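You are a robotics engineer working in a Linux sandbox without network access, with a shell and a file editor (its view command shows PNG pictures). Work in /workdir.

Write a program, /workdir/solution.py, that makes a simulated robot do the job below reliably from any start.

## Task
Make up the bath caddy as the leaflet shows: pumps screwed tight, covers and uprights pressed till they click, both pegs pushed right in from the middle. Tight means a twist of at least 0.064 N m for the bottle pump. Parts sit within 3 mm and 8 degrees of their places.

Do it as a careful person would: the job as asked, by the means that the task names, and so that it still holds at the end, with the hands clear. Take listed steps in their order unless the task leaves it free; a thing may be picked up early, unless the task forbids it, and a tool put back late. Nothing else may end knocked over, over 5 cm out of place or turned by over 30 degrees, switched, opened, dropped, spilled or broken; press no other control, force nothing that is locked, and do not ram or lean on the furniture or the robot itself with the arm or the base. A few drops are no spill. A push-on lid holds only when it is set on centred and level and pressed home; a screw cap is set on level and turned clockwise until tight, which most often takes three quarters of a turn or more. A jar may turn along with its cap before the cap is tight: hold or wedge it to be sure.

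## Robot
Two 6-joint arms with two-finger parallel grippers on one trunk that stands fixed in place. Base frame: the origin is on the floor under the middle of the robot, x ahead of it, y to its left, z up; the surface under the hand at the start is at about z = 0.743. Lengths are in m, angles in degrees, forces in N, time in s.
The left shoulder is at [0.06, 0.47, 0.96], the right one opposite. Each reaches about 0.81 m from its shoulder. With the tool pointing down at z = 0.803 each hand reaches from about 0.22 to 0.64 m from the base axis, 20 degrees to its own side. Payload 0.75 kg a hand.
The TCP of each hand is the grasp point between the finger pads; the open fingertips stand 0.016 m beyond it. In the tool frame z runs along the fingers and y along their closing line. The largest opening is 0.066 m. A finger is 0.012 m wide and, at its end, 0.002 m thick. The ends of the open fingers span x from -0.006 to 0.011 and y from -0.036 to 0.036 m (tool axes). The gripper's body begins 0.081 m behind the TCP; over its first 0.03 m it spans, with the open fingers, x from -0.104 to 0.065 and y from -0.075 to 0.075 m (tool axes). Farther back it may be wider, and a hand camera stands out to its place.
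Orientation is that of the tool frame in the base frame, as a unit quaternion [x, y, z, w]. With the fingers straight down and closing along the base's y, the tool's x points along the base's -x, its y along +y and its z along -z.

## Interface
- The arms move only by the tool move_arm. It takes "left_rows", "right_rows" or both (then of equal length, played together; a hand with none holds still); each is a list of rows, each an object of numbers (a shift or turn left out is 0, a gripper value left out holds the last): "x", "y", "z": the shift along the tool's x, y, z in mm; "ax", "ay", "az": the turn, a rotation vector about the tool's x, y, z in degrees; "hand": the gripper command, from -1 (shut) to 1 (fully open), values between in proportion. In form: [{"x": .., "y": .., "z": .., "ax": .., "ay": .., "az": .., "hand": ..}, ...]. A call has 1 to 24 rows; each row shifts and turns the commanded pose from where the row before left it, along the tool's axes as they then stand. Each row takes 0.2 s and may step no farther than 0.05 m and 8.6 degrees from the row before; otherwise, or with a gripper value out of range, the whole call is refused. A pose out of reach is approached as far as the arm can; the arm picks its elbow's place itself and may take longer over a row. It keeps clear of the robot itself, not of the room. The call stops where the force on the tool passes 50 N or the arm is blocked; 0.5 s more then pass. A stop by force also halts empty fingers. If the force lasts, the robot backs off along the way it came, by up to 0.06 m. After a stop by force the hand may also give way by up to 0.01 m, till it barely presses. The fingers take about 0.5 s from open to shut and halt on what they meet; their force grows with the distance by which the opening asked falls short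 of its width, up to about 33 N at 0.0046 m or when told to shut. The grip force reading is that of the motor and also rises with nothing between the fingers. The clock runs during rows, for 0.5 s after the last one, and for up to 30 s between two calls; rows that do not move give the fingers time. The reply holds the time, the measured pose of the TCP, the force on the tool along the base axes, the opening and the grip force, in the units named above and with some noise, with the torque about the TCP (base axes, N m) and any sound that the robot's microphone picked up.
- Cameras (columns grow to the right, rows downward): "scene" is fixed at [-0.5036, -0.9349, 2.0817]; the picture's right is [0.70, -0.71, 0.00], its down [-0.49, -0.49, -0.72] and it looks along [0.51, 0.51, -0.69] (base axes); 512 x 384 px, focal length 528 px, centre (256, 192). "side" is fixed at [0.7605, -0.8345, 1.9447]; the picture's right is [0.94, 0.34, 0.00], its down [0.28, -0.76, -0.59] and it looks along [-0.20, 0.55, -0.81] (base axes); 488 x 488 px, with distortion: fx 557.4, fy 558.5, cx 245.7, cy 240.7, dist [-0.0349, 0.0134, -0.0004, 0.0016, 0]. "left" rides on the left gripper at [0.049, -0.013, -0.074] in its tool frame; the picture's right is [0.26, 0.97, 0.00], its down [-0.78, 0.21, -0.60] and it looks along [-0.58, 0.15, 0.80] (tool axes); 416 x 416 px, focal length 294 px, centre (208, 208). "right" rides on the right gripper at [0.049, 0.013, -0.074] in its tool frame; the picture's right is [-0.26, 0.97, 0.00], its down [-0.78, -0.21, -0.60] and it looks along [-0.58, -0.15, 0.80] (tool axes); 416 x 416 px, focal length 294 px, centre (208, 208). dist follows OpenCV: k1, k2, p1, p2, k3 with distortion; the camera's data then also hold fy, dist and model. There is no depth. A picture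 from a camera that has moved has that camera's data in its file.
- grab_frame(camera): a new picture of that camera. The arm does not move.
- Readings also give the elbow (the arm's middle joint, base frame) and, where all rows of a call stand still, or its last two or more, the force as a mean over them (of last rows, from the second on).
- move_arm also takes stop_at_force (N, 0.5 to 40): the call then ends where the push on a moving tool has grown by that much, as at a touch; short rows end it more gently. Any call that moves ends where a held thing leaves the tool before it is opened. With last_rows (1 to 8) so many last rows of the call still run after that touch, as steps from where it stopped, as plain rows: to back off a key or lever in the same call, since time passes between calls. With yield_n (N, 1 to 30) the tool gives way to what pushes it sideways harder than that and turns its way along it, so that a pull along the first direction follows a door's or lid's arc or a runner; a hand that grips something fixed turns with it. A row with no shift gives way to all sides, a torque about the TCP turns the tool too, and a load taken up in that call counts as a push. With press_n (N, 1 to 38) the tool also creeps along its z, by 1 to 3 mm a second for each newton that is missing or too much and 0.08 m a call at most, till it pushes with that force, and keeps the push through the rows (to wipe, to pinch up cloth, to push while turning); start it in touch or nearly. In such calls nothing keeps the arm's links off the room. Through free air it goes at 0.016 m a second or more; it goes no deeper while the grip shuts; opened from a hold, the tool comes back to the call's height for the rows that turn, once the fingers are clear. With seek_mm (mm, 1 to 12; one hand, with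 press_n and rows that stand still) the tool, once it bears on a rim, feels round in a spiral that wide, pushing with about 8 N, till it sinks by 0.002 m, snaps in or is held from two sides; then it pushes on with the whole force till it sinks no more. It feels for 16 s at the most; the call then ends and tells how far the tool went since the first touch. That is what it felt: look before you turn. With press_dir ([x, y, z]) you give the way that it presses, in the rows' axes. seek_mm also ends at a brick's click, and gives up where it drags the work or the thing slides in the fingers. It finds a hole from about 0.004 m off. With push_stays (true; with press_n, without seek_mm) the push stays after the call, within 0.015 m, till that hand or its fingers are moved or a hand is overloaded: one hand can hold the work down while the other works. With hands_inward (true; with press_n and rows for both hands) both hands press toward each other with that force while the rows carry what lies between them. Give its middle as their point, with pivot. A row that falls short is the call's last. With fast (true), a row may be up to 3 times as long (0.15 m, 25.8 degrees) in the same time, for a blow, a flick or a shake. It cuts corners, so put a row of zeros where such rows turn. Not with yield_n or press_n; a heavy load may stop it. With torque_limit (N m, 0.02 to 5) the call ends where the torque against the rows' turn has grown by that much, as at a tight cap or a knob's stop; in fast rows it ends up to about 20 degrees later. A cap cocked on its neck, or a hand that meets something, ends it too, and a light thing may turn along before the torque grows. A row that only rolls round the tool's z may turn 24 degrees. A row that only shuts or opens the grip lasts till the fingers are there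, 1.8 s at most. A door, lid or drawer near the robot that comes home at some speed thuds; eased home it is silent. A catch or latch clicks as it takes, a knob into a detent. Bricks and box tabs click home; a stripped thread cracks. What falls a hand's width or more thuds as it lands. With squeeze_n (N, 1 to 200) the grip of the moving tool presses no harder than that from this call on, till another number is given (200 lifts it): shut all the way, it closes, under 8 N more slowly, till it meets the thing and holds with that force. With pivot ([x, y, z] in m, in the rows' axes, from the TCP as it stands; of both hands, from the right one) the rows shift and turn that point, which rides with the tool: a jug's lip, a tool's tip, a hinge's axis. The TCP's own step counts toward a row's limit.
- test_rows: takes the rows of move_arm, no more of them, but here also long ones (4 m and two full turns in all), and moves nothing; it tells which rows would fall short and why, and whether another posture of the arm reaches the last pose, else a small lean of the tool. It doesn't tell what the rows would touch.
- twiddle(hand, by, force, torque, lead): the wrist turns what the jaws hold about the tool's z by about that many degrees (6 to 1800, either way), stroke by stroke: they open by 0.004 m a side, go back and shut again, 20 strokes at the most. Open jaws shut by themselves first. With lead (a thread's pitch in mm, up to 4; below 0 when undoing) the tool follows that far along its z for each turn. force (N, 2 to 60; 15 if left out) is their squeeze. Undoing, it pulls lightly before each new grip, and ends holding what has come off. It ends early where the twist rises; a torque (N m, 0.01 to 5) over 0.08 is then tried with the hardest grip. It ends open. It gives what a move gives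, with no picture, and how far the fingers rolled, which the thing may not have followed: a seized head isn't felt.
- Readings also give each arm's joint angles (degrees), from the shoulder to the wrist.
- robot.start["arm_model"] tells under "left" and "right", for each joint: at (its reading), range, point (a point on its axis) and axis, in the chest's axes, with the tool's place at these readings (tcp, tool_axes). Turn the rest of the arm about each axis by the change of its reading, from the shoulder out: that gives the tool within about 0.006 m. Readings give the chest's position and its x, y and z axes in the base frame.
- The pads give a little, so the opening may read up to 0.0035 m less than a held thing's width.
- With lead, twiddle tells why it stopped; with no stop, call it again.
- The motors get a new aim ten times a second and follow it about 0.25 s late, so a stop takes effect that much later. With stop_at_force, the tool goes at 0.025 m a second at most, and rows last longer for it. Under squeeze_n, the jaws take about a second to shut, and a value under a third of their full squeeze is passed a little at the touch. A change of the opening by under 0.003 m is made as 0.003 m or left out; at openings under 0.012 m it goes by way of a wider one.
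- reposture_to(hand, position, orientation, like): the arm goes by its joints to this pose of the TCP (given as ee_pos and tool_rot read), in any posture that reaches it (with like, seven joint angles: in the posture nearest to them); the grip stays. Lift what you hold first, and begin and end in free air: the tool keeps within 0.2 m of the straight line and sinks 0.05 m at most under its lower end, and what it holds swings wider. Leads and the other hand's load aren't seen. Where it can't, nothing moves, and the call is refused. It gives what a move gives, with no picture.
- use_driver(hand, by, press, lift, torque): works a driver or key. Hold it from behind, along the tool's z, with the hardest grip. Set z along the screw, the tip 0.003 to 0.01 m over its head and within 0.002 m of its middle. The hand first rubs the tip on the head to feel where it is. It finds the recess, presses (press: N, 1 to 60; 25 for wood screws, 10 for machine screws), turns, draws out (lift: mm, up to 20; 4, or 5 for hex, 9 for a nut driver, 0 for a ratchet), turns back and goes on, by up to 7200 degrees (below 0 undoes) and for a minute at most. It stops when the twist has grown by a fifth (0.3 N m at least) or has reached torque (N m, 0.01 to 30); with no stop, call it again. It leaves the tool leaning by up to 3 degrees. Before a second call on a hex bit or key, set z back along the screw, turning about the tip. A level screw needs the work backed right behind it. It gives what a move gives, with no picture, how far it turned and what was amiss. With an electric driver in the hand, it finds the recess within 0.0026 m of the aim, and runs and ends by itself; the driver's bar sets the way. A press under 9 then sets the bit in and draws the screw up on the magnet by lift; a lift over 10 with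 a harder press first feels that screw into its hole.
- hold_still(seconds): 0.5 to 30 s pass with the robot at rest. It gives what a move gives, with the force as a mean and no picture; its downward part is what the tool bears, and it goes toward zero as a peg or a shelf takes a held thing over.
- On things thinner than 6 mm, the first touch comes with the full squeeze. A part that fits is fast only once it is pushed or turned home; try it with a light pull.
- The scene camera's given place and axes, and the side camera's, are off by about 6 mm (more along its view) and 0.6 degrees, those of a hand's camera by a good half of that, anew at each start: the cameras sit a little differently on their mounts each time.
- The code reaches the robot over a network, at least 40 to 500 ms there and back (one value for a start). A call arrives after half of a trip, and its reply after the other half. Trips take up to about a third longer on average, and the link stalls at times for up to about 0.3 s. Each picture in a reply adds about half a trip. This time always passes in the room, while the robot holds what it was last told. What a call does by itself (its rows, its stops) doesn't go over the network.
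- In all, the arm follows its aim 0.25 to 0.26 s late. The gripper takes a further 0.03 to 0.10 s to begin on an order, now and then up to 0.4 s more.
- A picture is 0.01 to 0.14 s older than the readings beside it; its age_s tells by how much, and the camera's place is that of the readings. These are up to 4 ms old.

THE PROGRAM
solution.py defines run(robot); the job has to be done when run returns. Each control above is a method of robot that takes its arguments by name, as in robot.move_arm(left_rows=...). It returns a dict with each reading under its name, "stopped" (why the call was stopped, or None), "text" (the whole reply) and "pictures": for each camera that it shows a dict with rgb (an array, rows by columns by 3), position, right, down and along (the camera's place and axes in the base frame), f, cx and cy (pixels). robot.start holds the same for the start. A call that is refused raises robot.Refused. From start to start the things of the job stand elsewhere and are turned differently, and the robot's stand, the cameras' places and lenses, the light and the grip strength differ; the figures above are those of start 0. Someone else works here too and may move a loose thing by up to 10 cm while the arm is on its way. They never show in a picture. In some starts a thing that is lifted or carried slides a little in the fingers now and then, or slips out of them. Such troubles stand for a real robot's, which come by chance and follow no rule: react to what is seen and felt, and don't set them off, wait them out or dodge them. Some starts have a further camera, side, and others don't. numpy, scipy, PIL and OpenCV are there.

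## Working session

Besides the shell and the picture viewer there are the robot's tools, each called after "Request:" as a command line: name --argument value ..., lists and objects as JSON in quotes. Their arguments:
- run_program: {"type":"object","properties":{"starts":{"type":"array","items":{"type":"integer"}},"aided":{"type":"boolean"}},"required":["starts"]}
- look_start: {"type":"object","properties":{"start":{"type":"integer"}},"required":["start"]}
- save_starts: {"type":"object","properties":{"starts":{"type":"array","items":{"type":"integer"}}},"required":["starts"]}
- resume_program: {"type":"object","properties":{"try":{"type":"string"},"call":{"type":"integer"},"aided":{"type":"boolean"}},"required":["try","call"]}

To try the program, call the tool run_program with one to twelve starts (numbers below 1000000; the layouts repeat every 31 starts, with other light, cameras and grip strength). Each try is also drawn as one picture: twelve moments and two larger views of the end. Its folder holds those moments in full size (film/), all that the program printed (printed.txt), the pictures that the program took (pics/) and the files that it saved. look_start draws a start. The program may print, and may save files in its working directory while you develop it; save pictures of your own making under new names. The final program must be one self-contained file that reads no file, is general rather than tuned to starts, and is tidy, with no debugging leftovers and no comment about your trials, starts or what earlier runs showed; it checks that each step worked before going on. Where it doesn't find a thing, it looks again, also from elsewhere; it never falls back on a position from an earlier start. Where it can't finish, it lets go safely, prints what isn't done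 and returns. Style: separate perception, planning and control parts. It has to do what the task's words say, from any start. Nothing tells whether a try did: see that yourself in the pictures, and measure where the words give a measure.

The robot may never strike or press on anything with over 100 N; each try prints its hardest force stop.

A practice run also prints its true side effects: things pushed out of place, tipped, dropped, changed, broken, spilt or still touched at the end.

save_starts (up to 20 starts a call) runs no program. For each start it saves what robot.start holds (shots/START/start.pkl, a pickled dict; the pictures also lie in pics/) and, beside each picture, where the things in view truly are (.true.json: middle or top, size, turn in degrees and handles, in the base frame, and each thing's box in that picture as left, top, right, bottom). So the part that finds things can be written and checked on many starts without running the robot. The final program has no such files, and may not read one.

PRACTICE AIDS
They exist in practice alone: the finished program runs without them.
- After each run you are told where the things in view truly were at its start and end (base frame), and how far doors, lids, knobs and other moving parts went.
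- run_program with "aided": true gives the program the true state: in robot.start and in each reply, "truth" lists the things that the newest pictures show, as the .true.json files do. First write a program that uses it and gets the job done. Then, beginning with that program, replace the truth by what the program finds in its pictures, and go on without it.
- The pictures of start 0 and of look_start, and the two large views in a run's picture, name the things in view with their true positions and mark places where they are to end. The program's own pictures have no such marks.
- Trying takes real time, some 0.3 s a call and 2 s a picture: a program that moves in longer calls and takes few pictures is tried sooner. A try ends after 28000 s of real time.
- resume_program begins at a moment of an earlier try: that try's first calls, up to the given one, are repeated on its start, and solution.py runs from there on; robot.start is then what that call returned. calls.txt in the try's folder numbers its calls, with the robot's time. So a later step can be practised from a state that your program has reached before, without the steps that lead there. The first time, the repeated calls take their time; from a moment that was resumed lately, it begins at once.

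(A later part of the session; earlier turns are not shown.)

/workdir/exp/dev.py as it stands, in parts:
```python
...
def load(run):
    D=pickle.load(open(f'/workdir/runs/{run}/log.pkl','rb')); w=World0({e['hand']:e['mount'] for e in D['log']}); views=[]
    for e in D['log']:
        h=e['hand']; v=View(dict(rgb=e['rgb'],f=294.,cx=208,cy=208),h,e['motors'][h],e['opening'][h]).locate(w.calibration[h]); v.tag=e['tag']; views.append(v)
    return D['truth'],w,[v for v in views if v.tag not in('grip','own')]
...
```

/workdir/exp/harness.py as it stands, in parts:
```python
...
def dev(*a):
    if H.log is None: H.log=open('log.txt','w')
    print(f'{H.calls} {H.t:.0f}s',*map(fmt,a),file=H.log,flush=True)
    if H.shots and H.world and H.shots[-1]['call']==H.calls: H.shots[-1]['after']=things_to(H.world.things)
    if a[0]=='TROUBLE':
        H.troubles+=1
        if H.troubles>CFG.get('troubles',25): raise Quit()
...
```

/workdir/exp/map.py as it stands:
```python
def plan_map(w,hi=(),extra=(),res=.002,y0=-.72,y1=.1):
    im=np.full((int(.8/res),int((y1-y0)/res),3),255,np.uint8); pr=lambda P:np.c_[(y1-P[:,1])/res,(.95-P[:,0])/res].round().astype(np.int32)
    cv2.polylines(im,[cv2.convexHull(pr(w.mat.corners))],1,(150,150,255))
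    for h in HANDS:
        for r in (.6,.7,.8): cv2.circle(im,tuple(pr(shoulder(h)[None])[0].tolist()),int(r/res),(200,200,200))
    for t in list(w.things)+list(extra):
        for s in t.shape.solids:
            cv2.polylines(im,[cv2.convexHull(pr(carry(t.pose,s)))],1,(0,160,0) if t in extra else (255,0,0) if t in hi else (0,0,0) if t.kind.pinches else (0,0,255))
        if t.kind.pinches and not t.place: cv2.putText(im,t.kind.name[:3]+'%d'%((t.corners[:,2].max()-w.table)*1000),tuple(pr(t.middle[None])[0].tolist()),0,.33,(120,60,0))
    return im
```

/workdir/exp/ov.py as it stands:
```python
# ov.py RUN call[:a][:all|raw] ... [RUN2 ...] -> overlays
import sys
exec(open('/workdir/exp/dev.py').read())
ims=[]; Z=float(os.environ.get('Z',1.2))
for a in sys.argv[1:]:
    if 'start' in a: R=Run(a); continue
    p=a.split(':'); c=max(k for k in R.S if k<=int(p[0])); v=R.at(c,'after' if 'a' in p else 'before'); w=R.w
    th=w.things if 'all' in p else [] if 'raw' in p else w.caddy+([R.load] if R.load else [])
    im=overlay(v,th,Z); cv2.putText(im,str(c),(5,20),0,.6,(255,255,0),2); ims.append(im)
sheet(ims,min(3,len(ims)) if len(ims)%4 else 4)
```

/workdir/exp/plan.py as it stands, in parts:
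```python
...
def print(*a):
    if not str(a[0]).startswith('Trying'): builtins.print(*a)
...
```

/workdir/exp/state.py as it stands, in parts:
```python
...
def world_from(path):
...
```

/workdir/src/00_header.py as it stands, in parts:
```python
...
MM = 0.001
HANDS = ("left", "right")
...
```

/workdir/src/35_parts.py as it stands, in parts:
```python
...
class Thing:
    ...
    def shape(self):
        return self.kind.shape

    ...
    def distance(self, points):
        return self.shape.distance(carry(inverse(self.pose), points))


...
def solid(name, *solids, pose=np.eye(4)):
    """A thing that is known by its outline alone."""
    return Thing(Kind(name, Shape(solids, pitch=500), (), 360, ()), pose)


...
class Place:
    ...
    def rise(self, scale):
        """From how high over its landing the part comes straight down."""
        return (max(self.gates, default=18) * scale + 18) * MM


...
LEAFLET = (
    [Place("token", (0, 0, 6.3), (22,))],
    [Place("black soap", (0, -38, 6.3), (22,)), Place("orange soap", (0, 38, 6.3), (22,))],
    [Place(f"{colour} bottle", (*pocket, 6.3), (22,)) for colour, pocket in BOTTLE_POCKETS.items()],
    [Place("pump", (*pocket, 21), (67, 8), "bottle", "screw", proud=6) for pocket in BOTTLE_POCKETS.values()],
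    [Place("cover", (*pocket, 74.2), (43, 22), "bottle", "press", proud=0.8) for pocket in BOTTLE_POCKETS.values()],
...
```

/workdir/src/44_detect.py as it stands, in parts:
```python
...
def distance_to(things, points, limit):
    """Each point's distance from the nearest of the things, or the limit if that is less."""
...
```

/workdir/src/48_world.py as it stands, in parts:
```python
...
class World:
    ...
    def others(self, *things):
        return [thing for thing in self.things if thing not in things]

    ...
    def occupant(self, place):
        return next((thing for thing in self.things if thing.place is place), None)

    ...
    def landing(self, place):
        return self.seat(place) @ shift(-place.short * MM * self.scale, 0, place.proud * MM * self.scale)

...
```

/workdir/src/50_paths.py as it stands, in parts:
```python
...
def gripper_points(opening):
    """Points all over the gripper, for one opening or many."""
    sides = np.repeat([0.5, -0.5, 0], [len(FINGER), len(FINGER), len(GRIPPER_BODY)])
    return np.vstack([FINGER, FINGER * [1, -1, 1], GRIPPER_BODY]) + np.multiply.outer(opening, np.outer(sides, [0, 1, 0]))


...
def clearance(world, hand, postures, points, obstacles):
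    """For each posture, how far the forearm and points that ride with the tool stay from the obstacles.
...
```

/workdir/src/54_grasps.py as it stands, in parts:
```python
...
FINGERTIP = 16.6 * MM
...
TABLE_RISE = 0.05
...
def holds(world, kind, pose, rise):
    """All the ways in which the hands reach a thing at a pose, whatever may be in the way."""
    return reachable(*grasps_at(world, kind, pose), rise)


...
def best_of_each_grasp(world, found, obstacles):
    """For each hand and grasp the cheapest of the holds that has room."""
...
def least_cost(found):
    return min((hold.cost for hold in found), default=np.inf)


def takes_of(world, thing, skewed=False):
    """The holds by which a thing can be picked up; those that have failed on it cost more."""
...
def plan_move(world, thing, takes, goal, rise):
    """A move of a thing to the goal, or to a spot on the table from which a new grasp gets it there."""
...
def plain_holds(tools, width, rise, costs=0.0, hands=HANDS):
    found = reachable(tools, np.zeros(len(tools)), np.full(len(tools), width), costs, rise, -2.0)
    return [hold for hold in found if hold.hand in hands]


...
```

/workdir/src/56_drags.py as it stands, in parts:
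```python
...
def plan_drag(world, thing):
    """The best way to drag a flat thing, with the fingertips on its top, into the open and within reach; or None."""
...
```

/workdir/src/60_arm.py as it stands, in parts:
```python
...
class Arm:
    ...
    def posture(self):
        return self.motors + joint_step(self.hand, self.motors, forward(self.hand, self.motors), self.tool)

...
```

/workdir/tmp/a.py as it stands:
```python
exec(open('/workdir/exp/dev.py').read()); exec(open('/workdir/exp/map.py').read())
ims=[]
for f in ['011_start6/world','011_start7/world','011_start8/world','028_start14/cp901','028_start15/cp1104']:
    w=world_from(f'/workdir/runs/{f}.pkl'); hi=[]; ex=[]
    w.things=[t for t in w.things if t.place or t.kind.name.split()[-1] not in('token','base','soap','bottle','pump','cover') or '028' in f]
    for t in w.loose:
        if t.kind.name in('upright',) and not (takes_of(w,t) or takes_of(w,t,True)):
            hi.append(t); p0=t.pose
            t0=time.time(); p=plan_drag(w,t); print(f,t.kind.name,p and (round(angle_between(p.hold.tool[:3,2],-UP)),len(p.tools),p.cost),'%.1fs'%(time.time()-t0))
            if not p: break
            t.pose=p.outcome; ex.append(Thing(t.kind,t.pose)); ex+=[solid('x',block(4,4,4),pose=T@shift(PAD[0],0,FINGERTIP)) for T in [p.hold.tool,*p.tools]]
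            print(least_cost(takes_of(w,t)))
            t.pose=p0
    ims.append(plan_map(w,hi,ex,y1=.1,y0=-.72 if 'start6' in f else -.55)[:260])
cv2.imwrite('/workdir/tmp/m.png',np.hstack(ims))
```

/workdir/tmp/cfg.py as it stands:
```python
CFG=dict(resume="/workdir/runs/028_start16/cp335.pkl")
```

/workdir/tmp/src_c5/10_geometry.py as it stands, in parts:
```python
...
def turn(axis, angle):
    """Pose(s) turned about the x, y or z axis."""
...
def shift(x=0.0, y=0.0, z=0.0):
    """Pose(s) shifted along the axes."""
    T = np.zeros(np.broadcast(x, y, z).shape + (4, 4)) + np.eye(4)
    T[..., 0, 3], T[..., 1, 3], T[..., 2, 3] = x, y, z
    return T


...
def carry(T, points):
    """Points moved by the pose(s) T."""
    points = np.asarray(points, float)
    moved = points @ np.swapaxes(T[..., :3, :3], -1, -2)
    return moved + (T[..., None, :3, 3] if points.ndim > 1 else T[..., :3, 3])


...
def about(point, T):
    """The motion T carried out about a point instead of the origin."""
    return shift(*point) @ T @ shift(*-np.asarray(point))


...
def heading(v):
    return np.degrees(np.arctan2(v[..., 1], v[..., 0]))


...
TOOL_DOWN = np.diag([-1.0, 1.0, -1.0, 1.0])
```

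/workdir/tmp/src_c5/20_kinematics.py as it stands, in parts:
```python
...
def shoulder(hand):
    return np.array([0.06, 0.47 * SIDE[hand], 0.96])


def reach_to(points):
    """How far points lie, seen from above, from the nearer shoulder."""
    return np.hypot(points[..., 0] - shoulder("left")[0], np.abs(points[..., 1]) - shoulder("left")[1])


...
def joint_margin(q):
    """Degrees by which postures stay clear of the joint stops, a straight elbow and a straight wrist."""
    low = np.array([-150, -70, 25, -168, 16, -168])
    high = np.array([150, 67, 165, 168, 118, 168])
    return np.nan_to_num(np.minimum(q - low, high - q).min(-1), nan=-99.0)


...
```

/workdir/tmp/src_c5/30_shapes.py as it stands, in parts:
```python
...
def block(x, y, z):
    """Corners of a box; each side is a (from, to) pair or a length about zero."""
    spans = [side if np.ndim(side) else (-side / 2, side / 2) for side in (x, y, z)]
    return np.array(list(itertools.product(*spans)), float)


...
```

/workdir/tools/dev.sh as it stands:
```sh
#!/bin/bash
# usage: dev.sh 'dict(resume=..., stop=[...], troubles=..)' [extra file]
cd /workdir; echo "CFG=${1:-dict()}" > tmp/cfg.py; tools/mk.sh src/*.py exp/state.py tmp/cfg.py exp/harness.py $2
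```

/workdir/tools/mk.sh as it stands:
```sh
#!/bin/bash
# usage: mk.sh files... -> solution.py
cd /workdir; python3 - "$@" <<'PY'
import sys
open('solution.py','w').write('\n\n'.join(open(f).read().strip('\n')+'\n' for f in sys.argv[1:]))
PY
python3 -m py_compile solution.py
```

```bash
cd /workdir && tools/dev.sh 'dict(resume="/workdir/runs/028_start14/cp901.pkl", troubles=5)'; cat exp/harness.py
```

```text
import time,os,traceback
np.set_printoptions(precision=1,suppress=True,linewidth=250)
MD=np.r_[[1000]*3,[57.3]*3]
class H: calls=0; t=0; log=None; world=None; shots=[]; troubles=0; t0=time.time()
class Quit(Exception): pass
def fmt(a):
    if isinstance(a,(float,np.floating)): return '%.2f'%a if abs(a)<10 else '%.1f'%a
    if isinstance(a,(tuple,list,np.ndarray)): return '['+' '.join(('%.1f'%x).replace('.0','') for x in np.ravel(a))+']'
    return str(a)
def dev(*a):
    if H.log is None: H.log=open('log.txt','w')
    print(f'{H.calls} {H.t:.0f}s',*map(fmt,a),file=H.log,flush=True)
    if H.shots and H.world and H.shots[-1]['call']==H.calls: H.shots[-1]['after']=things_to(H.world.things)
    if a[0]=='TROUBLE':
        H.troubles+=1
        if H.troubles>CFG.get('troubles',25): raise Quit()
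class Spy:
    def __init__(s,r): s.r=r; s.start=r.start; s.Refused=r.Refused
    def __getattr__(s,n):
        def f(**k):
            H.calls+=1; r=getattr(s.r,n)(**k); H.t=r.get('time',H.t)
            x=[l for l in r['text'].split('\n') if l and not l.startswith(('time','left','right','chest'))]
            if n!='grab_frame' and (x or r['stopped']): dev('   >>',' | '.join(x).replace('; the commanded pose is now the measured one','')[:200])
            return r
        return f
_look=Arm.look
def look_(s):
    v=_look(s); H.shots.append(dict(call=H.calls,hand=s.hand,motors=s.motors,opening=s.opening,before=things_to(H.world.things),load=H.world.things.index(s.load) if s.load else None)); v.call=H.calls; return v
Arm.look=look_
_cmd=Arm.command; H.ctl=[]
def cmd_(s,aims,pace,**k):
    e=dict(h=s.hand,a0=s.aim.copy(),m0=s.motors,aims=np.array(aims),bias=s.bias.copy(),fr=s.friction.copy(),pace=pace,who=[f.name for f in traceback.extract_stack(limit=5)][:-1],load=s.load.kind.name if s.load else '',call=H.calls)
    _cmd(s,aims,pace,**k); H.ctl.append(dict(e,m=s.motors))
Arm.command=cmd_
def checkpoint(job,tag):
    dev('=====',tag,'cpu %.0f real %.0f'%(time.process_time(),time.time()-H.t0))
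    world_to(job.world,f'cp{H.calls}.pkl',finished=[PLACES.index(p) for p in job.finished],ctl={h:(a.bias,a.friction) for h,a in job.arms.items()},calls=H.calls)
    if tag=='survey': world_to(job.world,'world.pkl',views=[[v.call for v in g] for g in getattr(job,'views',())]); dev(' '.join(f'{t.kind.name[:3]}{t.score*100:.0f}' for t in job.world.things),'k',job.world.scale,'lack',str([k for k in KINDS if job.world.lacking(KINDS[k])]))
    if str(tag) in CFG.get('stop',()): raise Quit()
def run(robot):
    robot=Spy(robot); cp=CFG.get('resume')
    H.world=w=world_from(cp) if cp else World(robot.start)
    if cp: H.calls=w.extra['calls']
    job=Job(robot,w)
    if cp:
        job.finished={PLACES[i] for i in w.extra['finished']}
        for h in w.extra.get('ctl',()): job.arms[h].bias,job.arms[h].friction=w.extra['ctl'][h]
    try:
        job.make_up_caddy(); checkpoint(job,'end'); job.persist(4,job.withdraw)
    except Quit: pass
    except Exception: print(traceback.format_exc()[-700:]); dev(traceback.format_exc())
    finally: pickle.dump(H.shots,open('shots.pkl','wb')); pickle.dump(H.ctl,open('ctl.pkl','wb'))
    print('done',len(job.finished),'of 20; troubles',H.troubles,'cpu %.0f'%time.process_time())
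def print(*a,**k):
    import builtins
    if not str(a[0]).startswith('Trying'): builtins.print(*a,**k)
```

Request:
resume_program --try "028_start14" --call 901

```text
start 14: the program ran to its end; ended at 3844 s after 1038 calls; force stops 0; side effects: none; picture: runs/030_start14/film.png
truly, at the start (base frame, m): caddy base middle [0.474, 0.051, 0.753], turned -88.0 degrees; blue refill bottle middle [0.681, 0.456, 0.784], turned -22.0 degrees; pink refill bottle middle [0.558, 0.306, 0.784], turned 7.0 degrees; green refill bottle middle [0.297, 0.522, 0.784], turned 2.0 degrees; yellow refill bottle middle [0.65, 0.09, 0.784], turned -160.0 degrees; orange wrapped soap middle [0.674, -0.373, 0.769], turned -25.0 degrees; black wrapped soap middle [0.487, -0.142, 0.769], turned 96.0 degrees; wooden bath token middle [0.588, -0.301, 0.778], turned -88.0 degrees; caddy handle middle [0.346, -0.281, 0.745], turned 64.0 degrees; locking peg middle [0.48, -0.424, 0.748], turned -135.0 degrees; locking peg middle [0.463, -0.229, 0.748], turned -69.0 degrees; bottle pump middle [0.48, 0.53, 0.752], turned -132.0 degrees; clear pump cover middle [0.378, 0.249, 0.758], turned 163.0 degrees; bottle pump middle [0.462, 0.374, 0.795], turned -88.0 degrees; clear pump cover middle [0.299, 0.25, 0.758], turned -78.0 degrees; bottle pump middle [0.487, 0.309, 0.795], turned -57.0 degrees
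truly, at the end (base frame, m): caddy base middle [0.382, 0.003, 0.753], turned -100.0 degrees; blue refill bottle middle [0.432, 0.057, 0.79], turned -101.0 degrees; pink refill bottle middle [0.41, -0.066, 0.79], turned 169.0 degrees; green refill bottle middle [0.355, 0.072, 0.79], turned 79.0 degrees; yellow refill bottle middle [0.334, -0.053, 0.79], turned 170.0 degrees; orange wrapped soap middle [0.42, -0.004, 0.775], turned -100.0 degrees; black wrapped soap middle [0.344, 0.009, 0.775], turned 79.0 degrees; wooden bath token middle [0.382, 0.003, 0.781], turned -100.0 degrees; caddy handle middle [0.346, -0.281, 0.745], turned 64.0 degrees; locking peg middle [0.48, -0.424, 0.748], turned -135.0 degrees; locking peg middle [0.463, -0.229, 0.748], turned -69.0 degrees; bottle pump middle [0.432, 0.057, 0.811], turned 168.0 degrees; clear pump cover middle [0.432, 0.057, 0.84], turned 95.0 degrees; bottle pump middle [0.41, -0.066, 0.811], turned -151.0 degrees; clear pump cover middle [0.41, -0.066, 0.84], turned 166.0 degrees; bottle pump middle [0.355, 0.072, 0.811], turned 17.0 degrees
done 16 of 20; troubles 0 cpu 152
```

```bash
cd /workdir && tools/lg 030_start14 0 9999 | tail -70; cat runs/030_start14/printed.txt | tail -5
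```

```text
903 ===== survey cpu 3 real 1383
903 bas95 lea0 pum94 tok95 han84 yel79 gre71 pin82 blu60 bla73 ora87 upr78 upr79 tok77 peg80 peg76 cov88 cov90 cov91 cov
903 ===== right upright cpu 3 real 1383
903 DRAG upright right tilt 36.1 [642.5 -95.6 771.9] [-128 -32 0 -0 0 0]
907 sight upright 0.95 [1.9 0.2]
908 dragged [0.9 1 -1.1 0.1 -0.6 0.3]
911 dragged [-0 -0.4 -6.2 -0.1 0 -0.1]
1407 ===== right upright cpu 74 real 1989
1938 ===== end cpu 152 real 2663
done 16 of 20; troubles 0 cpu 152
```

```bash
cd /workdir && export OMP_NUM_THREADS=1 && python - <<'E'
import pickle
S=pickle.load(open('runs/030_start14/shots.pkl','rb')); print([s['call'] for s in S][:30])
E
python exp/ov.py 030_start14 907 916:all 920:all 930:all 936:all 946:all
```

```text
[907, 916, 918, 920, 922, 924, 927, 929, 931, 933, 935, 937, 940, 942, 944, 948, 950, 952, 954, 956, 959, 961, 963, 965, 967, 969, 972, 974, 976, 980]
```

View /workdir/tmp/m.png

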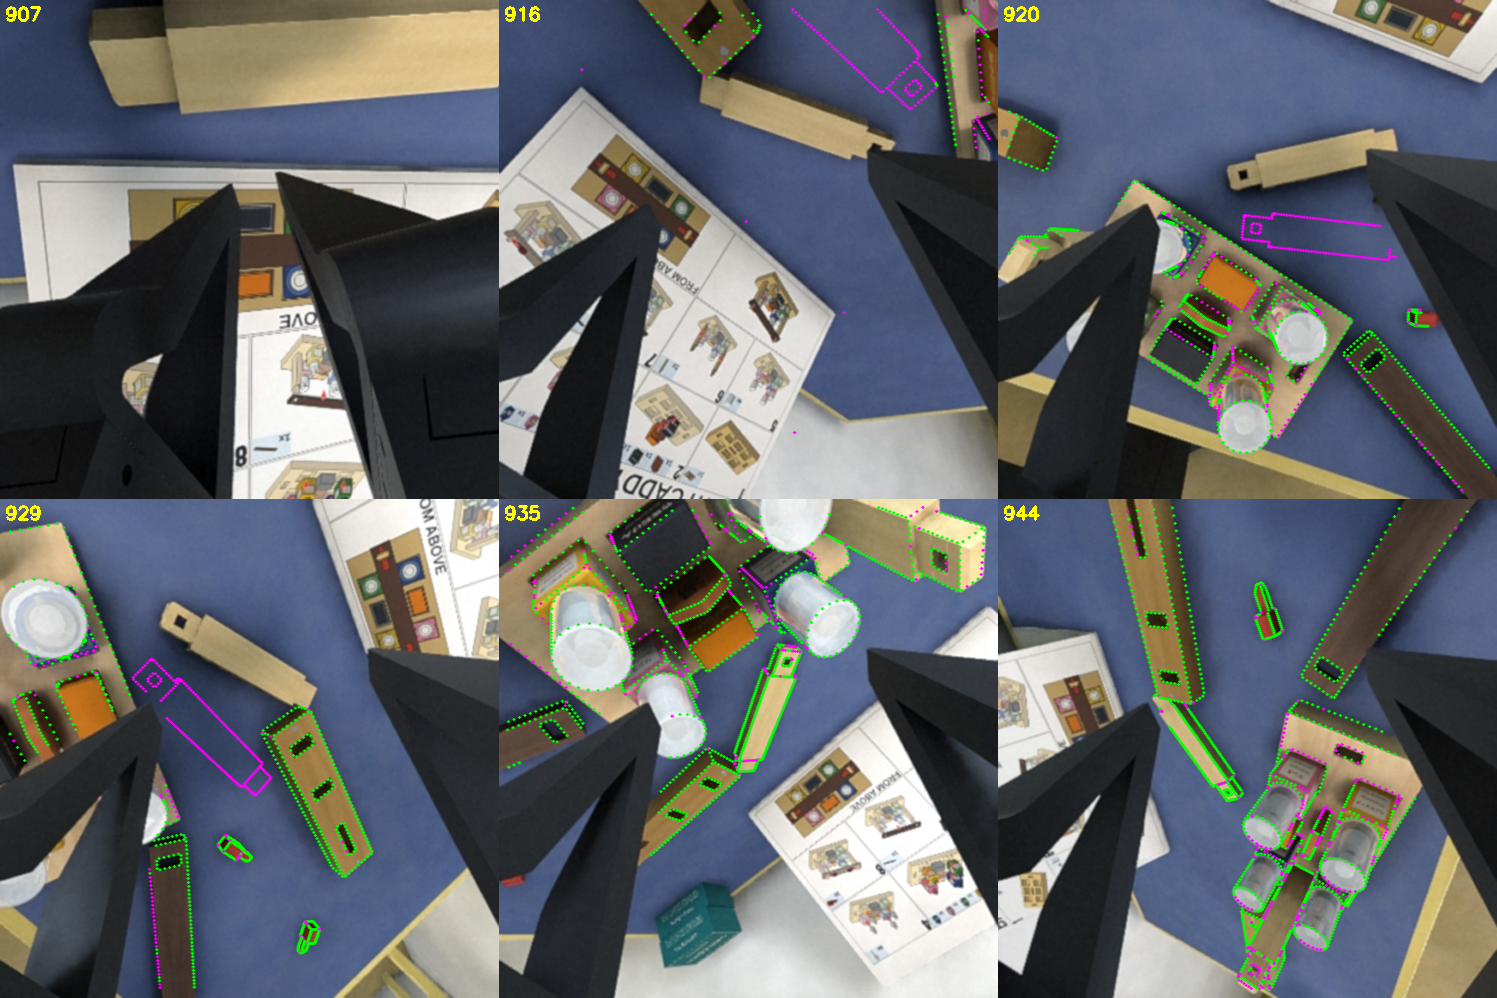

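```bash
cd /workdir && ls runs/030_start14 runs/030_start14/film; cat src/44_detect.py
```

```text
runs/030_start14:
calls.txt
cp1407.pkl
cp1938.pkl
cp903.pkl
ctl.pkl
film
film.png
log.txt
pics
printed.txt
shots.pkl
solution.py
world.pkl

runs/030_start14/film:
00_0s.png
01_81s.png
02_190s.png
03_325s.png
04_633s.png
05_965s.png
06_1333s.png
07_1825s.png
08_2492s.png
09_2910s.png
10_3399s.png
11_3844s.png
# ======================================================================================================
# Perception: finding things
# ======================================================================================================

WORK_AREA = np.array([[0.18, -0.72], [0.92, 0.72]])
CELL = 2.5 * MM
LEVELS = np.array([5, 12, 21, 33, 46, 58, 74, 92])


class ColourGrid:
    """For cells on levels over the table, how many views show each colour there."""

    def __init__(self, views, table, known, area=WORK_AREA):
        self.views, self.table, self.corner = views, table, area[0]
        self.screens = [carry(thing.pose, corners) for thing in known for corners in thing.shape.solids]
        self.size = tuple(int(n) for n in (area[1] - area[0]) / CELL)
        self._counts = {}

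    def counts(self, height):
        if height not in self._counts:
            counts = np.zeros((len(LABELS), self.size[0] * self.size[1]), np.uint8)
            for view in self.views:
                flat = flatten(view, view.labels, self.corner, self.size, CELL, self.table + height, cv2.INTER_NEAREST)
                self._blank_hidden(flat, view.eye, self.table + height)
                cells = np.flatnonzero(flat)
                counts[flat.flat[cells], cells] += 1
            self._counts[height] = counts.reshape(len(LABELS), *self.size[::-1])
        return self._counts[height]

    def _blank_hidden(self, flat, eye, z):
        for corners in self.screens:
            if corners[:, 2].max() > z:
                stretch = (eye[2] - z) / np.maximum(eye[2] - np.maximum(corners[:, 2:], z), 0.04)
                shadow = (eye[:2] + (corners[:, :2] - eye[:2]) * stretch - self.corner) / CELL
                cv2.fillConvexPoly(flat, cv2.convexHull(shadow.round().astype(np.int32)), 0)

    def share(self, colours, height):
        counts = self.counts(height)
        matching = counts[[LABELS.index(colour) for colour in colours]].sum(0, dtype=np.float32)
        return matching / (counts.sum(0, dtype=np.float32) + 0.7)

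    def filled(self, colours, height):
        """How likely each cell lies inside something of these colours: no view sees the mat through it."""
        return self.share(colours, height) * np.clip(1 - 2.5 * self.share(["mat"], height), 0, 1)


def find_mat(grid):
    """The mat, as a tall block that has everything on the table inside it."""
    mask = cv2.morphologyEx(np.uint8(grid.share(["mat"], 0.0) > 0.6), cv2.MORPH_OPEN, np.ones((7, 7)))
    patches, _ = ndimage.label(cv2.dilate(mask, np.ones((9, 9))))
    patches *= mask
    sizes = np.bincount(patches.ravel())
    cells = np.argwhere((sizes[patches] > sizes[1:].max() / 4) & (patches > 0))[:, ::-1]
    centre, size, yaw = cv2.minAreaRect(np.float32(cells * CELL + grid.corner))
    return solid("mat", block(*np.array(size) / MM, 2000), pose=shift(*centre, grid.table) @ turn("z", yaw))


def find_leaflet(grid):
    """The leaflet on its stand, if the line shows along which its white foot meets the mat."""
    paper = grid.share(["white", "wood"], 9 * MM) - grid.share(["mat"], 9 * MM)
    paper[:, :int((0.55 - grid.corner[0]) / CELL)] = 0
    cells = (np.stack(np.meshgrid(np.arange(101), np.arange(221), 0), -1)[:, :, 0] - [50, 110, 0]) * CELL
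    best, leaflet = 0.4, []
    for yaw, width in itertools.product(range(-18, 19), np.arange(0.38, 0.48, 0.015)):
        back, along, _ = np.moveaxis(carry(turn("z", -yaw), cells), -1, 0)
        pattern = np.where((back > 0) & (np.abs(along) < width / 2), 1, -1) * (np.abs(back) < 0.02) * (np.abs(along) < 0.26)
        scores = cv2.matchTemplate(paper, np.float32(pattern / np.abs(pattern).sum()), cv2.TM_CCORR)
        _, score, _, corner = cv2.minMaxLoc(scores)
        if score > best:
            best, pose = score, shift(*(np.add(corner, (50, 110)) * CELL + grid.corner), grid.table) @ turn("z", yaw)
            board = np.vstack([block((-3, 200), width / MM + 15, (0, 1)), block((165, 200), width / MM + 15, (329, 330))])
            leaflet = [(board, pose)]
    return [solid("leaflet", board, pose=pose) for board, pose in leaflet]


def resting_pose(kind, rest, scale):
    """The pose of a thing that rests with its middle over the origin."""
    corners = carry(rest.attitude, kind.shape.corners)
    return shift(*-corners.mean(0)[:2], rest.lift * MM * scale - corners[:, 2].min()) @ rest.attitude


@functools.cache
def stencil(kind, rest, scale):
    """Points inside and just around a resting thing on a few levels, with weights that sum to zero."""
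    to_thing = inverse(resting_pose(kind, rest, scale))
    rng = np.random.default_rng(0)
    corners = carry(inverse(to_thing), kind.shape.corners)
    spots = rng.uniform(corners.min(0)[:2] - 0.012, corners.max(0)[:2] + 0.012, (4000, 2))
    heights = [h * MM * scale for h in LEVELS if h > rest.hidden and h * MM * scale < corners[:, 2].max()]
    gaps = np.array([kind.shape.distance(carry(to_thing, np.c_[spots, np.full(len(spots), h)])) for h in heights])
    beside = np.minimum.accumulate(gaps[::-1])[::-1]
    used = np.unique(np.linspace(0, len(heights) - 1, 3).round().astype(int))
    rows = []
    for sign, zone in ((1, gaps[used] < 0), (-1, (beside[used] > 0.002) & (beside[used] < 0.01))):
        level, spot = rng.permutation(np.argwhere(zone))[:90].T
        rows.append(np.c_[spots[spot], level, np.full(len(spot), sign / len(spot))])
    return [heights[i] for i in used], np.vstack(rows)


def propose(world, grid, kind, rest, floor, taken, count):
    """The likeliest places of a thing that rests in a given way, by its colours in the grid."""
    heights, points = stencil(kind, rest, world.scale)
    filled = np.array([grid.filled(kind.colours, floor + height) for height in heights])
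    for layer, height in zip(filled, heights):
        j, i = np.nonzero(layer > 0.1)
        cells = np.c_[np.c_[i, j] * CELL + grid.corner, np.full(len(i), grid.table + floor + height)]
        layer[j, i] *= (distance_to(taken, cells, 0.002) > 0.001) & (world.mat.distance(cells) < 0.0)
    stride = 2 if kind.shape.radius > 0.08 else 1
    seeds = np.argwhere(cv2.blur(filled.max(0), (5, 5))[::stride, ::stride] > 0.25) * stride
    if not len(seeds):
        return []
    pad = int(np.linalg.norm(points[:, :2], axis=1).max() / CELL) + 2
    filled = np.pad(filled, ((0, 0), (pad, pad), (pad, pad)))
    strides = np.array(filled.strides) // filled.itemsize
    yaws = np.linspace(0, rest.period, max(1, round(rest.period * pad / 200)), endpoint=False)
    scores = np.zeros((len(yaws), len(seeds)), np.float32)
    for row, yaw in zip(scores, yaws):
        spots = (points[:, :2] @ turn("z", yaw)[:2, :2].T / CELL).round()
        offsets = np.c_[points[:, 2], spots[:, ::-1] + pad].astype(int) @ strides
        row[:] = filled.ravel()[(seeds @ strides[1:])[:, None] + offsets] @ points[:, 3].astype(np.float32)
    proposals = []
    while len(proposals) < count and scores.max() > 0.12:
        y, s = np.unravel_index(scores.argmax(), scores.shape)
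        place = shift(*seeds[s, ::-1] * CELL + grid.corner, grid.table + floor) @ turn("z", yaws[y])
        proposals.append((scores[y, s], Thing(kind, place @ resting_pose(kind, rest, world.scale), rest)))
        alike = np.abs(wrap(yaws - yaws[y], rest.period or 360)) < 20
        apart = np.linalg.norm(seeds - seeds[s], axis=1) * CELL
        scores[np.ix_(alike, apart < max(0.012, 0.15 * pad * CELL))] = 0
        scores[:, apart < 0.06] *= 0.88
    return proposals


def racked(world, kind):
    """The things of a kind that the racks' slots could hold, whichever way round the racks are."""
    return [Thing(kind, rack.pose @ shift(x * MM * world.scale) @ resting_pose(kind, rest, world.scale), rest)
            for rack in world.fixtures
            for x in {x * s for name, x in SLOTS.get(rack.kind.name, ()) for s in (-1, 1) if name == kind.name}
            for rest in kind.rests if rest.hidden]


def distance_to(things, points, limit):
    """Each point's distance from the nearest of the things, or the limit if that is less."""
    flat = points.reshape(-1, 3)
    gaps, columns = np.full(len(flat), float(limit)), np.ascontiguousarray(flat.T)
    least, most = columns.min(1, initial=np.inf), columns.max(1, initial=-np.inf)
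    for thing in things:
        corners = thing.corners
        low, high = corners.min(0) - limit, corners.max(0) + limit
        if np.all((low < most) & (high > least)):
            near = np.flatnonzero(columns[2] < high[2])
            for axis in (1, 0):
                values = columns[axis, near]
                near = near[(values > low[axis]) & (values < high[axis])]
            for chunk in np.split(near, np.arange(5000, len(near), 5000)) if len(near) else ():
                gaps[chunk] = np.minimum(gaps[chunk], thing.distance(flat[chunk]))
    return gaps.reshape(points.shape[:-1])


def colour_support(thing, views, others):
    """The shares of a thing's pictured body that show its own colours, and that show the mat."""
    core = carry(thing.pose, thing.shape.core)
    labels = np.concatenate([sample(view.labels, view.project(core), cv2.INTER_NEAREST)
                             * unhidden(core, view.eye, others) for view in views])
    shares = np.bincount(labels, minlength=len(LABELS)) / max(np.count_nonzero(labels), 1)
    return sum(shares[LABELS.index(colour)] for colour in thing.kind.colours), shares[LABELS.index("mat")]


def confirm(thing, views, others):
    """Fit a thing to the views, and score from 0 to 1 how well they bear it out."""
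    views = best_views(thing, views, 7)
    thing.score = 0.0
    if not views:
        return 0.0
    spread = leeway() if thing.rest.firm else leeway(10, 1, 4)
    before, edges = 0.25, fit_things([thing], views, others, spread, (7, 4, 2))
    while edges > before + 0.03:
        before, edges = edges, fit_things([thing], views, others, spread, (4, 3, 2))
    if edges > 0.4:
        edges = fit_lengthwise(thing, views, others, spread)
    own, mat = colour_support(thing, views, others)
    thing.score = edges * min(1.0, 0.3 + own / 0.6) * max(0.0, 1 - mat)
    return thing.score


def streakiness(cover, views, others):
    """How uneven the shades are across a cover's bottom end: its open end shows the streaks inside."""
    radius, outward = cover.shape.corners[:, 0].max(), -cover.pose[:3, 2]
    disc = carry(cover.pose, np.vstack([circle(0.52 * radius * ring, 0, 6 * ring) for ring in (1, 2, 3)]))
    spreads, weights = [0.108], [1.0]
    for view in views:
        sight = view.eye - cover.pose[:3, 3]
        if unit(sight) @ outward > 0.25 and view.room_at(disc).min() > 1 and unhidden(disc, view.eye, others).all():
            spreads.append(log_colour(sample(view.image, view.project(disc)))[:, 2].std())
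            weights.append((sight @ outward / (sight @ sight)) ** 2)
    return np.average(spreads, weights=weights)


def end_for_end(thing):
    """The pose of a thing turned over within its own outline."""
    return thing.pose @ about(thing.shape.middle, turn("x", 180))


def better_way_round(thing, views, others):
    """The thing, or the same turned end for end if the views bear that out better."""
    if thing.kind.name == "cover" and thing.rest.period:
        turned = Thing(thing.kind, end_for_end(thing), thing.rest, thing.score)
        return max(thing, turned, key=lambda cover: streakiness(cover, views, others))
    turned = Thing(thing.kind, about(thing.middle, turn("z", 180)) @ thing.pose, thing.rest)
    return turned if thing.rest.period == 360 and confirm(turned, views, others) > thing.score else thing


def overlaps(thing, others):
    return np.mean(distance_to(others, carry(thing.pose, thing.shape.core), 0.0) < -MM) > 0.3


def detect(world, grid, kind, count, others, floors=(0.0,)):
    """Up to count things of a kind in the grid's views, the surest first, apart from the others."""
    proposals = [proposal for floor in floors for rest in kind.rests
                 for proposal in propose(world, grid, kind, rest, floor, others, 20 + 5 * count)]
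    proposals = racked(world, kind) + [thing for _, thing in sorted(proposals, key=lambda pair: -pair[0])]
    rivals = [other for other in others if "rack" not in other.kind.name and other is not world.base]
    tried, found = [], []
    while proposals and len(tried) < 25 + 15 * count and sum(thing.score > 0.6 for thing in found) < count:
        for thing in proposals[:4 + 5 * count]:
            confirm(thing, grid.views, others)
            tried.append(thing)
        del proposals[:4 + 5 * count]
        found = []
        for thing in sorted(tried, key=lambda thing: -thing.score):
            if thing.score > 0.3 and len(found) < count and not overlaps(thing, rivals + found):
                found.append(thing)
    world.runner_up = max([t.score for t in tried if not overlaps(t, found)], default=0) #DEV
    return [better_way_round(thing, grid.views, others) for thing in found]
```

```bash
cd /workdir && export OMP_NUM_THREADS=1 && cat > tmp/b.py <<'E'
exec(open('/workdir/exp/dev.py').read()); exec(open('/workdir/exp/map.py').read())
w=world_from('/workdir/runs/030_start14/cp1407.pkl')
t=[t for t in w.loose if t.kind.name=='upright'][0]
print(t.middle,reach_to(t.corners).min(),t.rest.firm)
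tk=takes_of(w,t); sk=takes_of(w,t,True)
print([(h.hand,h.grasp,round(h.cost,1)) for h in tk][:8],[(h.hand,h.grasp,round(h.cost,1)) for h in sk][:8])
pl=[p for p in LEAFLET[5] if not w.occupant(p)][0]; print(pl,w.landing(pl)[:3,3])
lv=holds(w,t.kind,w.landing(pl),pl.rise(w.scale)); print(len(lv)); lv=best_of_each_grasp(w,lv,w.others(t)); print([(h.hand,h.grasp,round(h.cost,1)) for h in lv][:20])
for k in (tk,sk):
    m=k and plan_move(w,t,k,w.landing(pl),pl.rise(w.scale)); print(m and m.cost)
d=plan_drag(w,t); print(d and (d.cost,len(d.tools)))
E
python tmp/b.py
```

```text
[ 0.57 -0.03  0.75] 0.6290172558376603 True
[] []
right upright [ 0.37 -0.1   0.74]
313
[('right', np.int64(180), np.float64(0.1)), ('right', np.int64(181), np.float64(0.1)), ('right', np.int64(182), np.float64(0.2)), ('right', np.int64(107), np.float64(0.2)), ('right', np.int64(106), np.float64(0.2)), ('right', np.int64(108), np.float64(0.2)), ('right', np.int64(184), np.float64(0.3)), ('right', np.int64(183), np.float64(0.4)), ('left', np.int64(110), np.float64(0.8)), ('right', np.int64(110), np.float64(0.5)), ('right', np.int64(109), np.float64(0.5)), ('right', np.int64(145), np.float64(0.6)), ('right', np.int64(144), np.float64(0.6)), ('left', np.int64(186), np.float64(0.7)), ('right', np.int64(198), np.float64(0.7)), ('right', np.int64(199), np.float64(0.7)), ('right', np.int64(146), np.float64(0.7)), ('right', np.int64(186), np.float64(0.7)), ('right', np.int64(200), np.float64(0.8)), ('right', np.int64(126), np.float64(0.8))]
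[]
[]
None
```

```bash
cd /workdir && export OMP_NUM_THREADS=1 && cat > src/56_drags.py <<'E'
# ======================================================================================================
# Planning: dragging a flat thing to where it can be taken
# ======================================================================================================

DRAG_OPENING = 13 * MM
DRAG_GRID = 0.008 * np.moveaxis(np.mgrid[-36:37, -36:37, :1], 0, -1)[:, :, 0]
STRIDES = np.hypot(*np.mgrid[-1:2, -1:2])


@dataclass
class Drag:
    hold: Hold              # where the fingertips come down on the thing
    tools: np.ndarray       # their way from there
    outcome: np.ndarray     # the pose that the thing should then have


def dragging_tools(hand, tips):
    """Tool poses with the fingertips at some points, leaning outward as far as the reach there needs."""
    outward = tips - shoulder(hand)
    lean = np.clip(300 * (np.linalg.norm(outward[:, :2], axis=1) - 0.575), 0, 60)
    return shift(*tips.T) @ turn("z", heading(outward)) @ turn("y", -lean) @ TOOL_DOWN @ shift(-5 * MM, 0, -FINGERTIP)


def drag_costs(world, hand, spot, tolls, others):
    """For each shift of the grid, what it costs a hand to drag a spot so far, with tolls for the shifts on the way."""
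    free, tolls = np.isfinite(tolls), tolls.copy()
    postures = posture(hand, dragging_tools(hand, spot + DRAG_GRID[free]))
    rooms = [clearance(world, hand, some, gripper_points(DRAG_OPENING), others)
             for some in np.array_split(np.nan_to_num(postures), 1 + len(postures) // 200)]
    tolls[free] += np.where((joint_margin(postures) > -1) & (np.concatenate(rooms) > 5 * MM), 0, np.inf)
    costs = np.where(DRAG_GRID.any(-1), np.inf, tolls)
    for _ in range(2 * len(costs)):
        costs = np.minimum(costs, ndimage.grey_erosion(costs, structure=-STRIDES) + tolls)
    return costs


def way_to(cell, costs):
    """The shifts that lead most cheaply from the middle of the grid to a cell, with the bends smoothed."""
    padded, cells = np.pad(costs, 1, constant_values=np.inf), [tuple(cell)]
    while DRAG_GRID[cells[-1]].any():
        i, j = cells[-1]
        step = np.unravel_index(np.argmin(padded[i:i + 3, j:j + 3] + STRIDES), (3, 3))
        cells.append((i + step[0] - 1, j + step[1] - 1))
    way = DRAG_GRID[tuple(np.transpose(cells[::-1]))]
    return np.vstack([way[0], (way[:-2] + way[1:-1] + way[2:]) / 3, way[-1]])


def is_handy(world, thing, pose):
    """Whether a thing could well be taken at a pose, also if it came to lie a little turned."""
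    poses = about(carry(pose, thing.shape.middle), turn("z", [-10, 10])) @ pose
    return all(least_cost(best_of_each_grasp(world, holds(world, thing.kind, pose, TABLE_RISE), world.others(thing))) < 3
               for pose in poses)


def plan_drag(world, thing):
    """The best way to drag a flat thing, with the fingertips on its top, to where it is handy; or None."""
    points, others = carry(thing.pose, thing.shape.skin), world.others(thing)
    top, outline = points[points[:, 2] > points[:, 2].max() - MM], world.rng.choice(points, 120)
    if top[0, 2] > world.table + 0.032 or not thing.rest.firm:
        return None
    gaps = np.array([distance_to(others, row[:, None] + outline, 0.025).min(1) for row in DRAG_GRID])
    gaps = np.minimum(gaps, -world.mat.distance(DRAG_GRID + thing.middle) - 0.05)
    tolls = np.where(gaps > min(gaps[~DRAG_GRID.any(-1)][0] - MM, 2 * MM), 0.1 + 5 * (1 - gaps / 0.025) ** 2, np.inf)
    lengthwise = thing.pose[:3, np.ptp(thing.shape.corners, axis=0).argmax()]
    handles = [(hand, top.mean(0) + share * np.ptp(top @ lengthwise) * lengthwise) for hand in HANDS for share in (0, -0.4, 0.4)]
    costs = np.array([drag_costs(world, hand, spot, tolls, others) + 300 * np.linalg.norm(spot - top.mean(0))
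                      for hand, spot in handles])
    least = costs.min(0)
    for i, j in sorted(3 * np.argwhere(np.isfinite(least[::3, ::3])), key=lambda cell: least[tuple(cell)])[1:200]:
        (hand, spot), outcome = handles[costs[:, i, j].argmin()], shift(*DRAG_GRID[i, j]) @ thing.pose
        if is_handy(world, thing, outcome):
            tools = dragging_tools(hand, spot + way_to((i, j), costs[costs[:, i, j].argmin()]))
            for hold in plain_holds(tools[:1], DRAG_OPENING, 0.035, hands=[hand]):
                return Drag(replace(hold, opening=DRAG_OPENING), tools, outcome)
    return None
E
sed -i "s/'028_start14\/cp901',/'028_start14\/cp901','030_start14\/cp1407',/; s/or '028' in f/or 'cp' in f/; s/len(p.tools),p.cost/len(p.tools),p.hold.hand/; s/y1=.1,/y1=.3 if '030' in f else .1,/; s/^cv2.imwrite.*/cv2.imwrite('\/workdir\/tmp\/m.png',cv2.resize(np.hstack(ims),None,fx=.8,fy=.8,interpolation=3))/" tmp/a.py; python tmp/a.py
```

```text
011_start6/world upright (36, 40, 'right') 0.3s
1.046000821626316
011_start7/world upright (19, 14, 'right') 0.3s
1.760716336813598
011_start8/world upright (26, 32, 'right') 0.4s
1.1134854341885159
028_start14/cp901 upright (36, 13, 'right') 0.6s
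1.5179273009850383
030_start14/cp1407 upright None 0.6s
028_start15/cp1104 upright (23, 39, 'right') 0.5s
0.8976524269429497
```

```bash
cd /workdir && export OMP_NUM_THREADS=1 && cat > tmp/b.py <<'E'
exec(open('/workdir/exp/dev.py').read()); exec(open('/workdir/exp/map.py').read())
w=world_from('/workdir/runs/030_start14/cp1407.pkl')
t=[t for t in w.loose if t.kind.name=='upright'][0]
ex=[]; _h=is_handy
def is_handy(w,t,p):
    c=[least_cost(best_of_each_grasp(w, holds(w, t.kind, pose, TABLE_RISE), w.others(t))) for pose in about(carry(p, t.shape.middle), turn("z", [-10,0, 10])) @ p]
    ex.append(solid('x',block(*[3+4*sum(x<3 for x in c)]*3),pose=shift(*carry(p,t.shape.middle)))); return False
plan_drag(w,t); a=plan_map(w,[t],ex,res=.0013,y1=.3,y0=-.4)[100:560]; print(len(ex))
w.things=[x for x in w.things if not(x.place and x.kind.name=='upright')]; ex=[]; print(least_cost(takes_of(w,t)))
plan_drag(w,t); b=plan_map(w,[t],ex,res=.0013,y1=.3,y0=-.4)[100:560]
cv2.imwrite('/workdir/tmp/m.png',np.hstack([a,b]))
E
python tmp/b.py
```

```text
37
6.56257732014485
```

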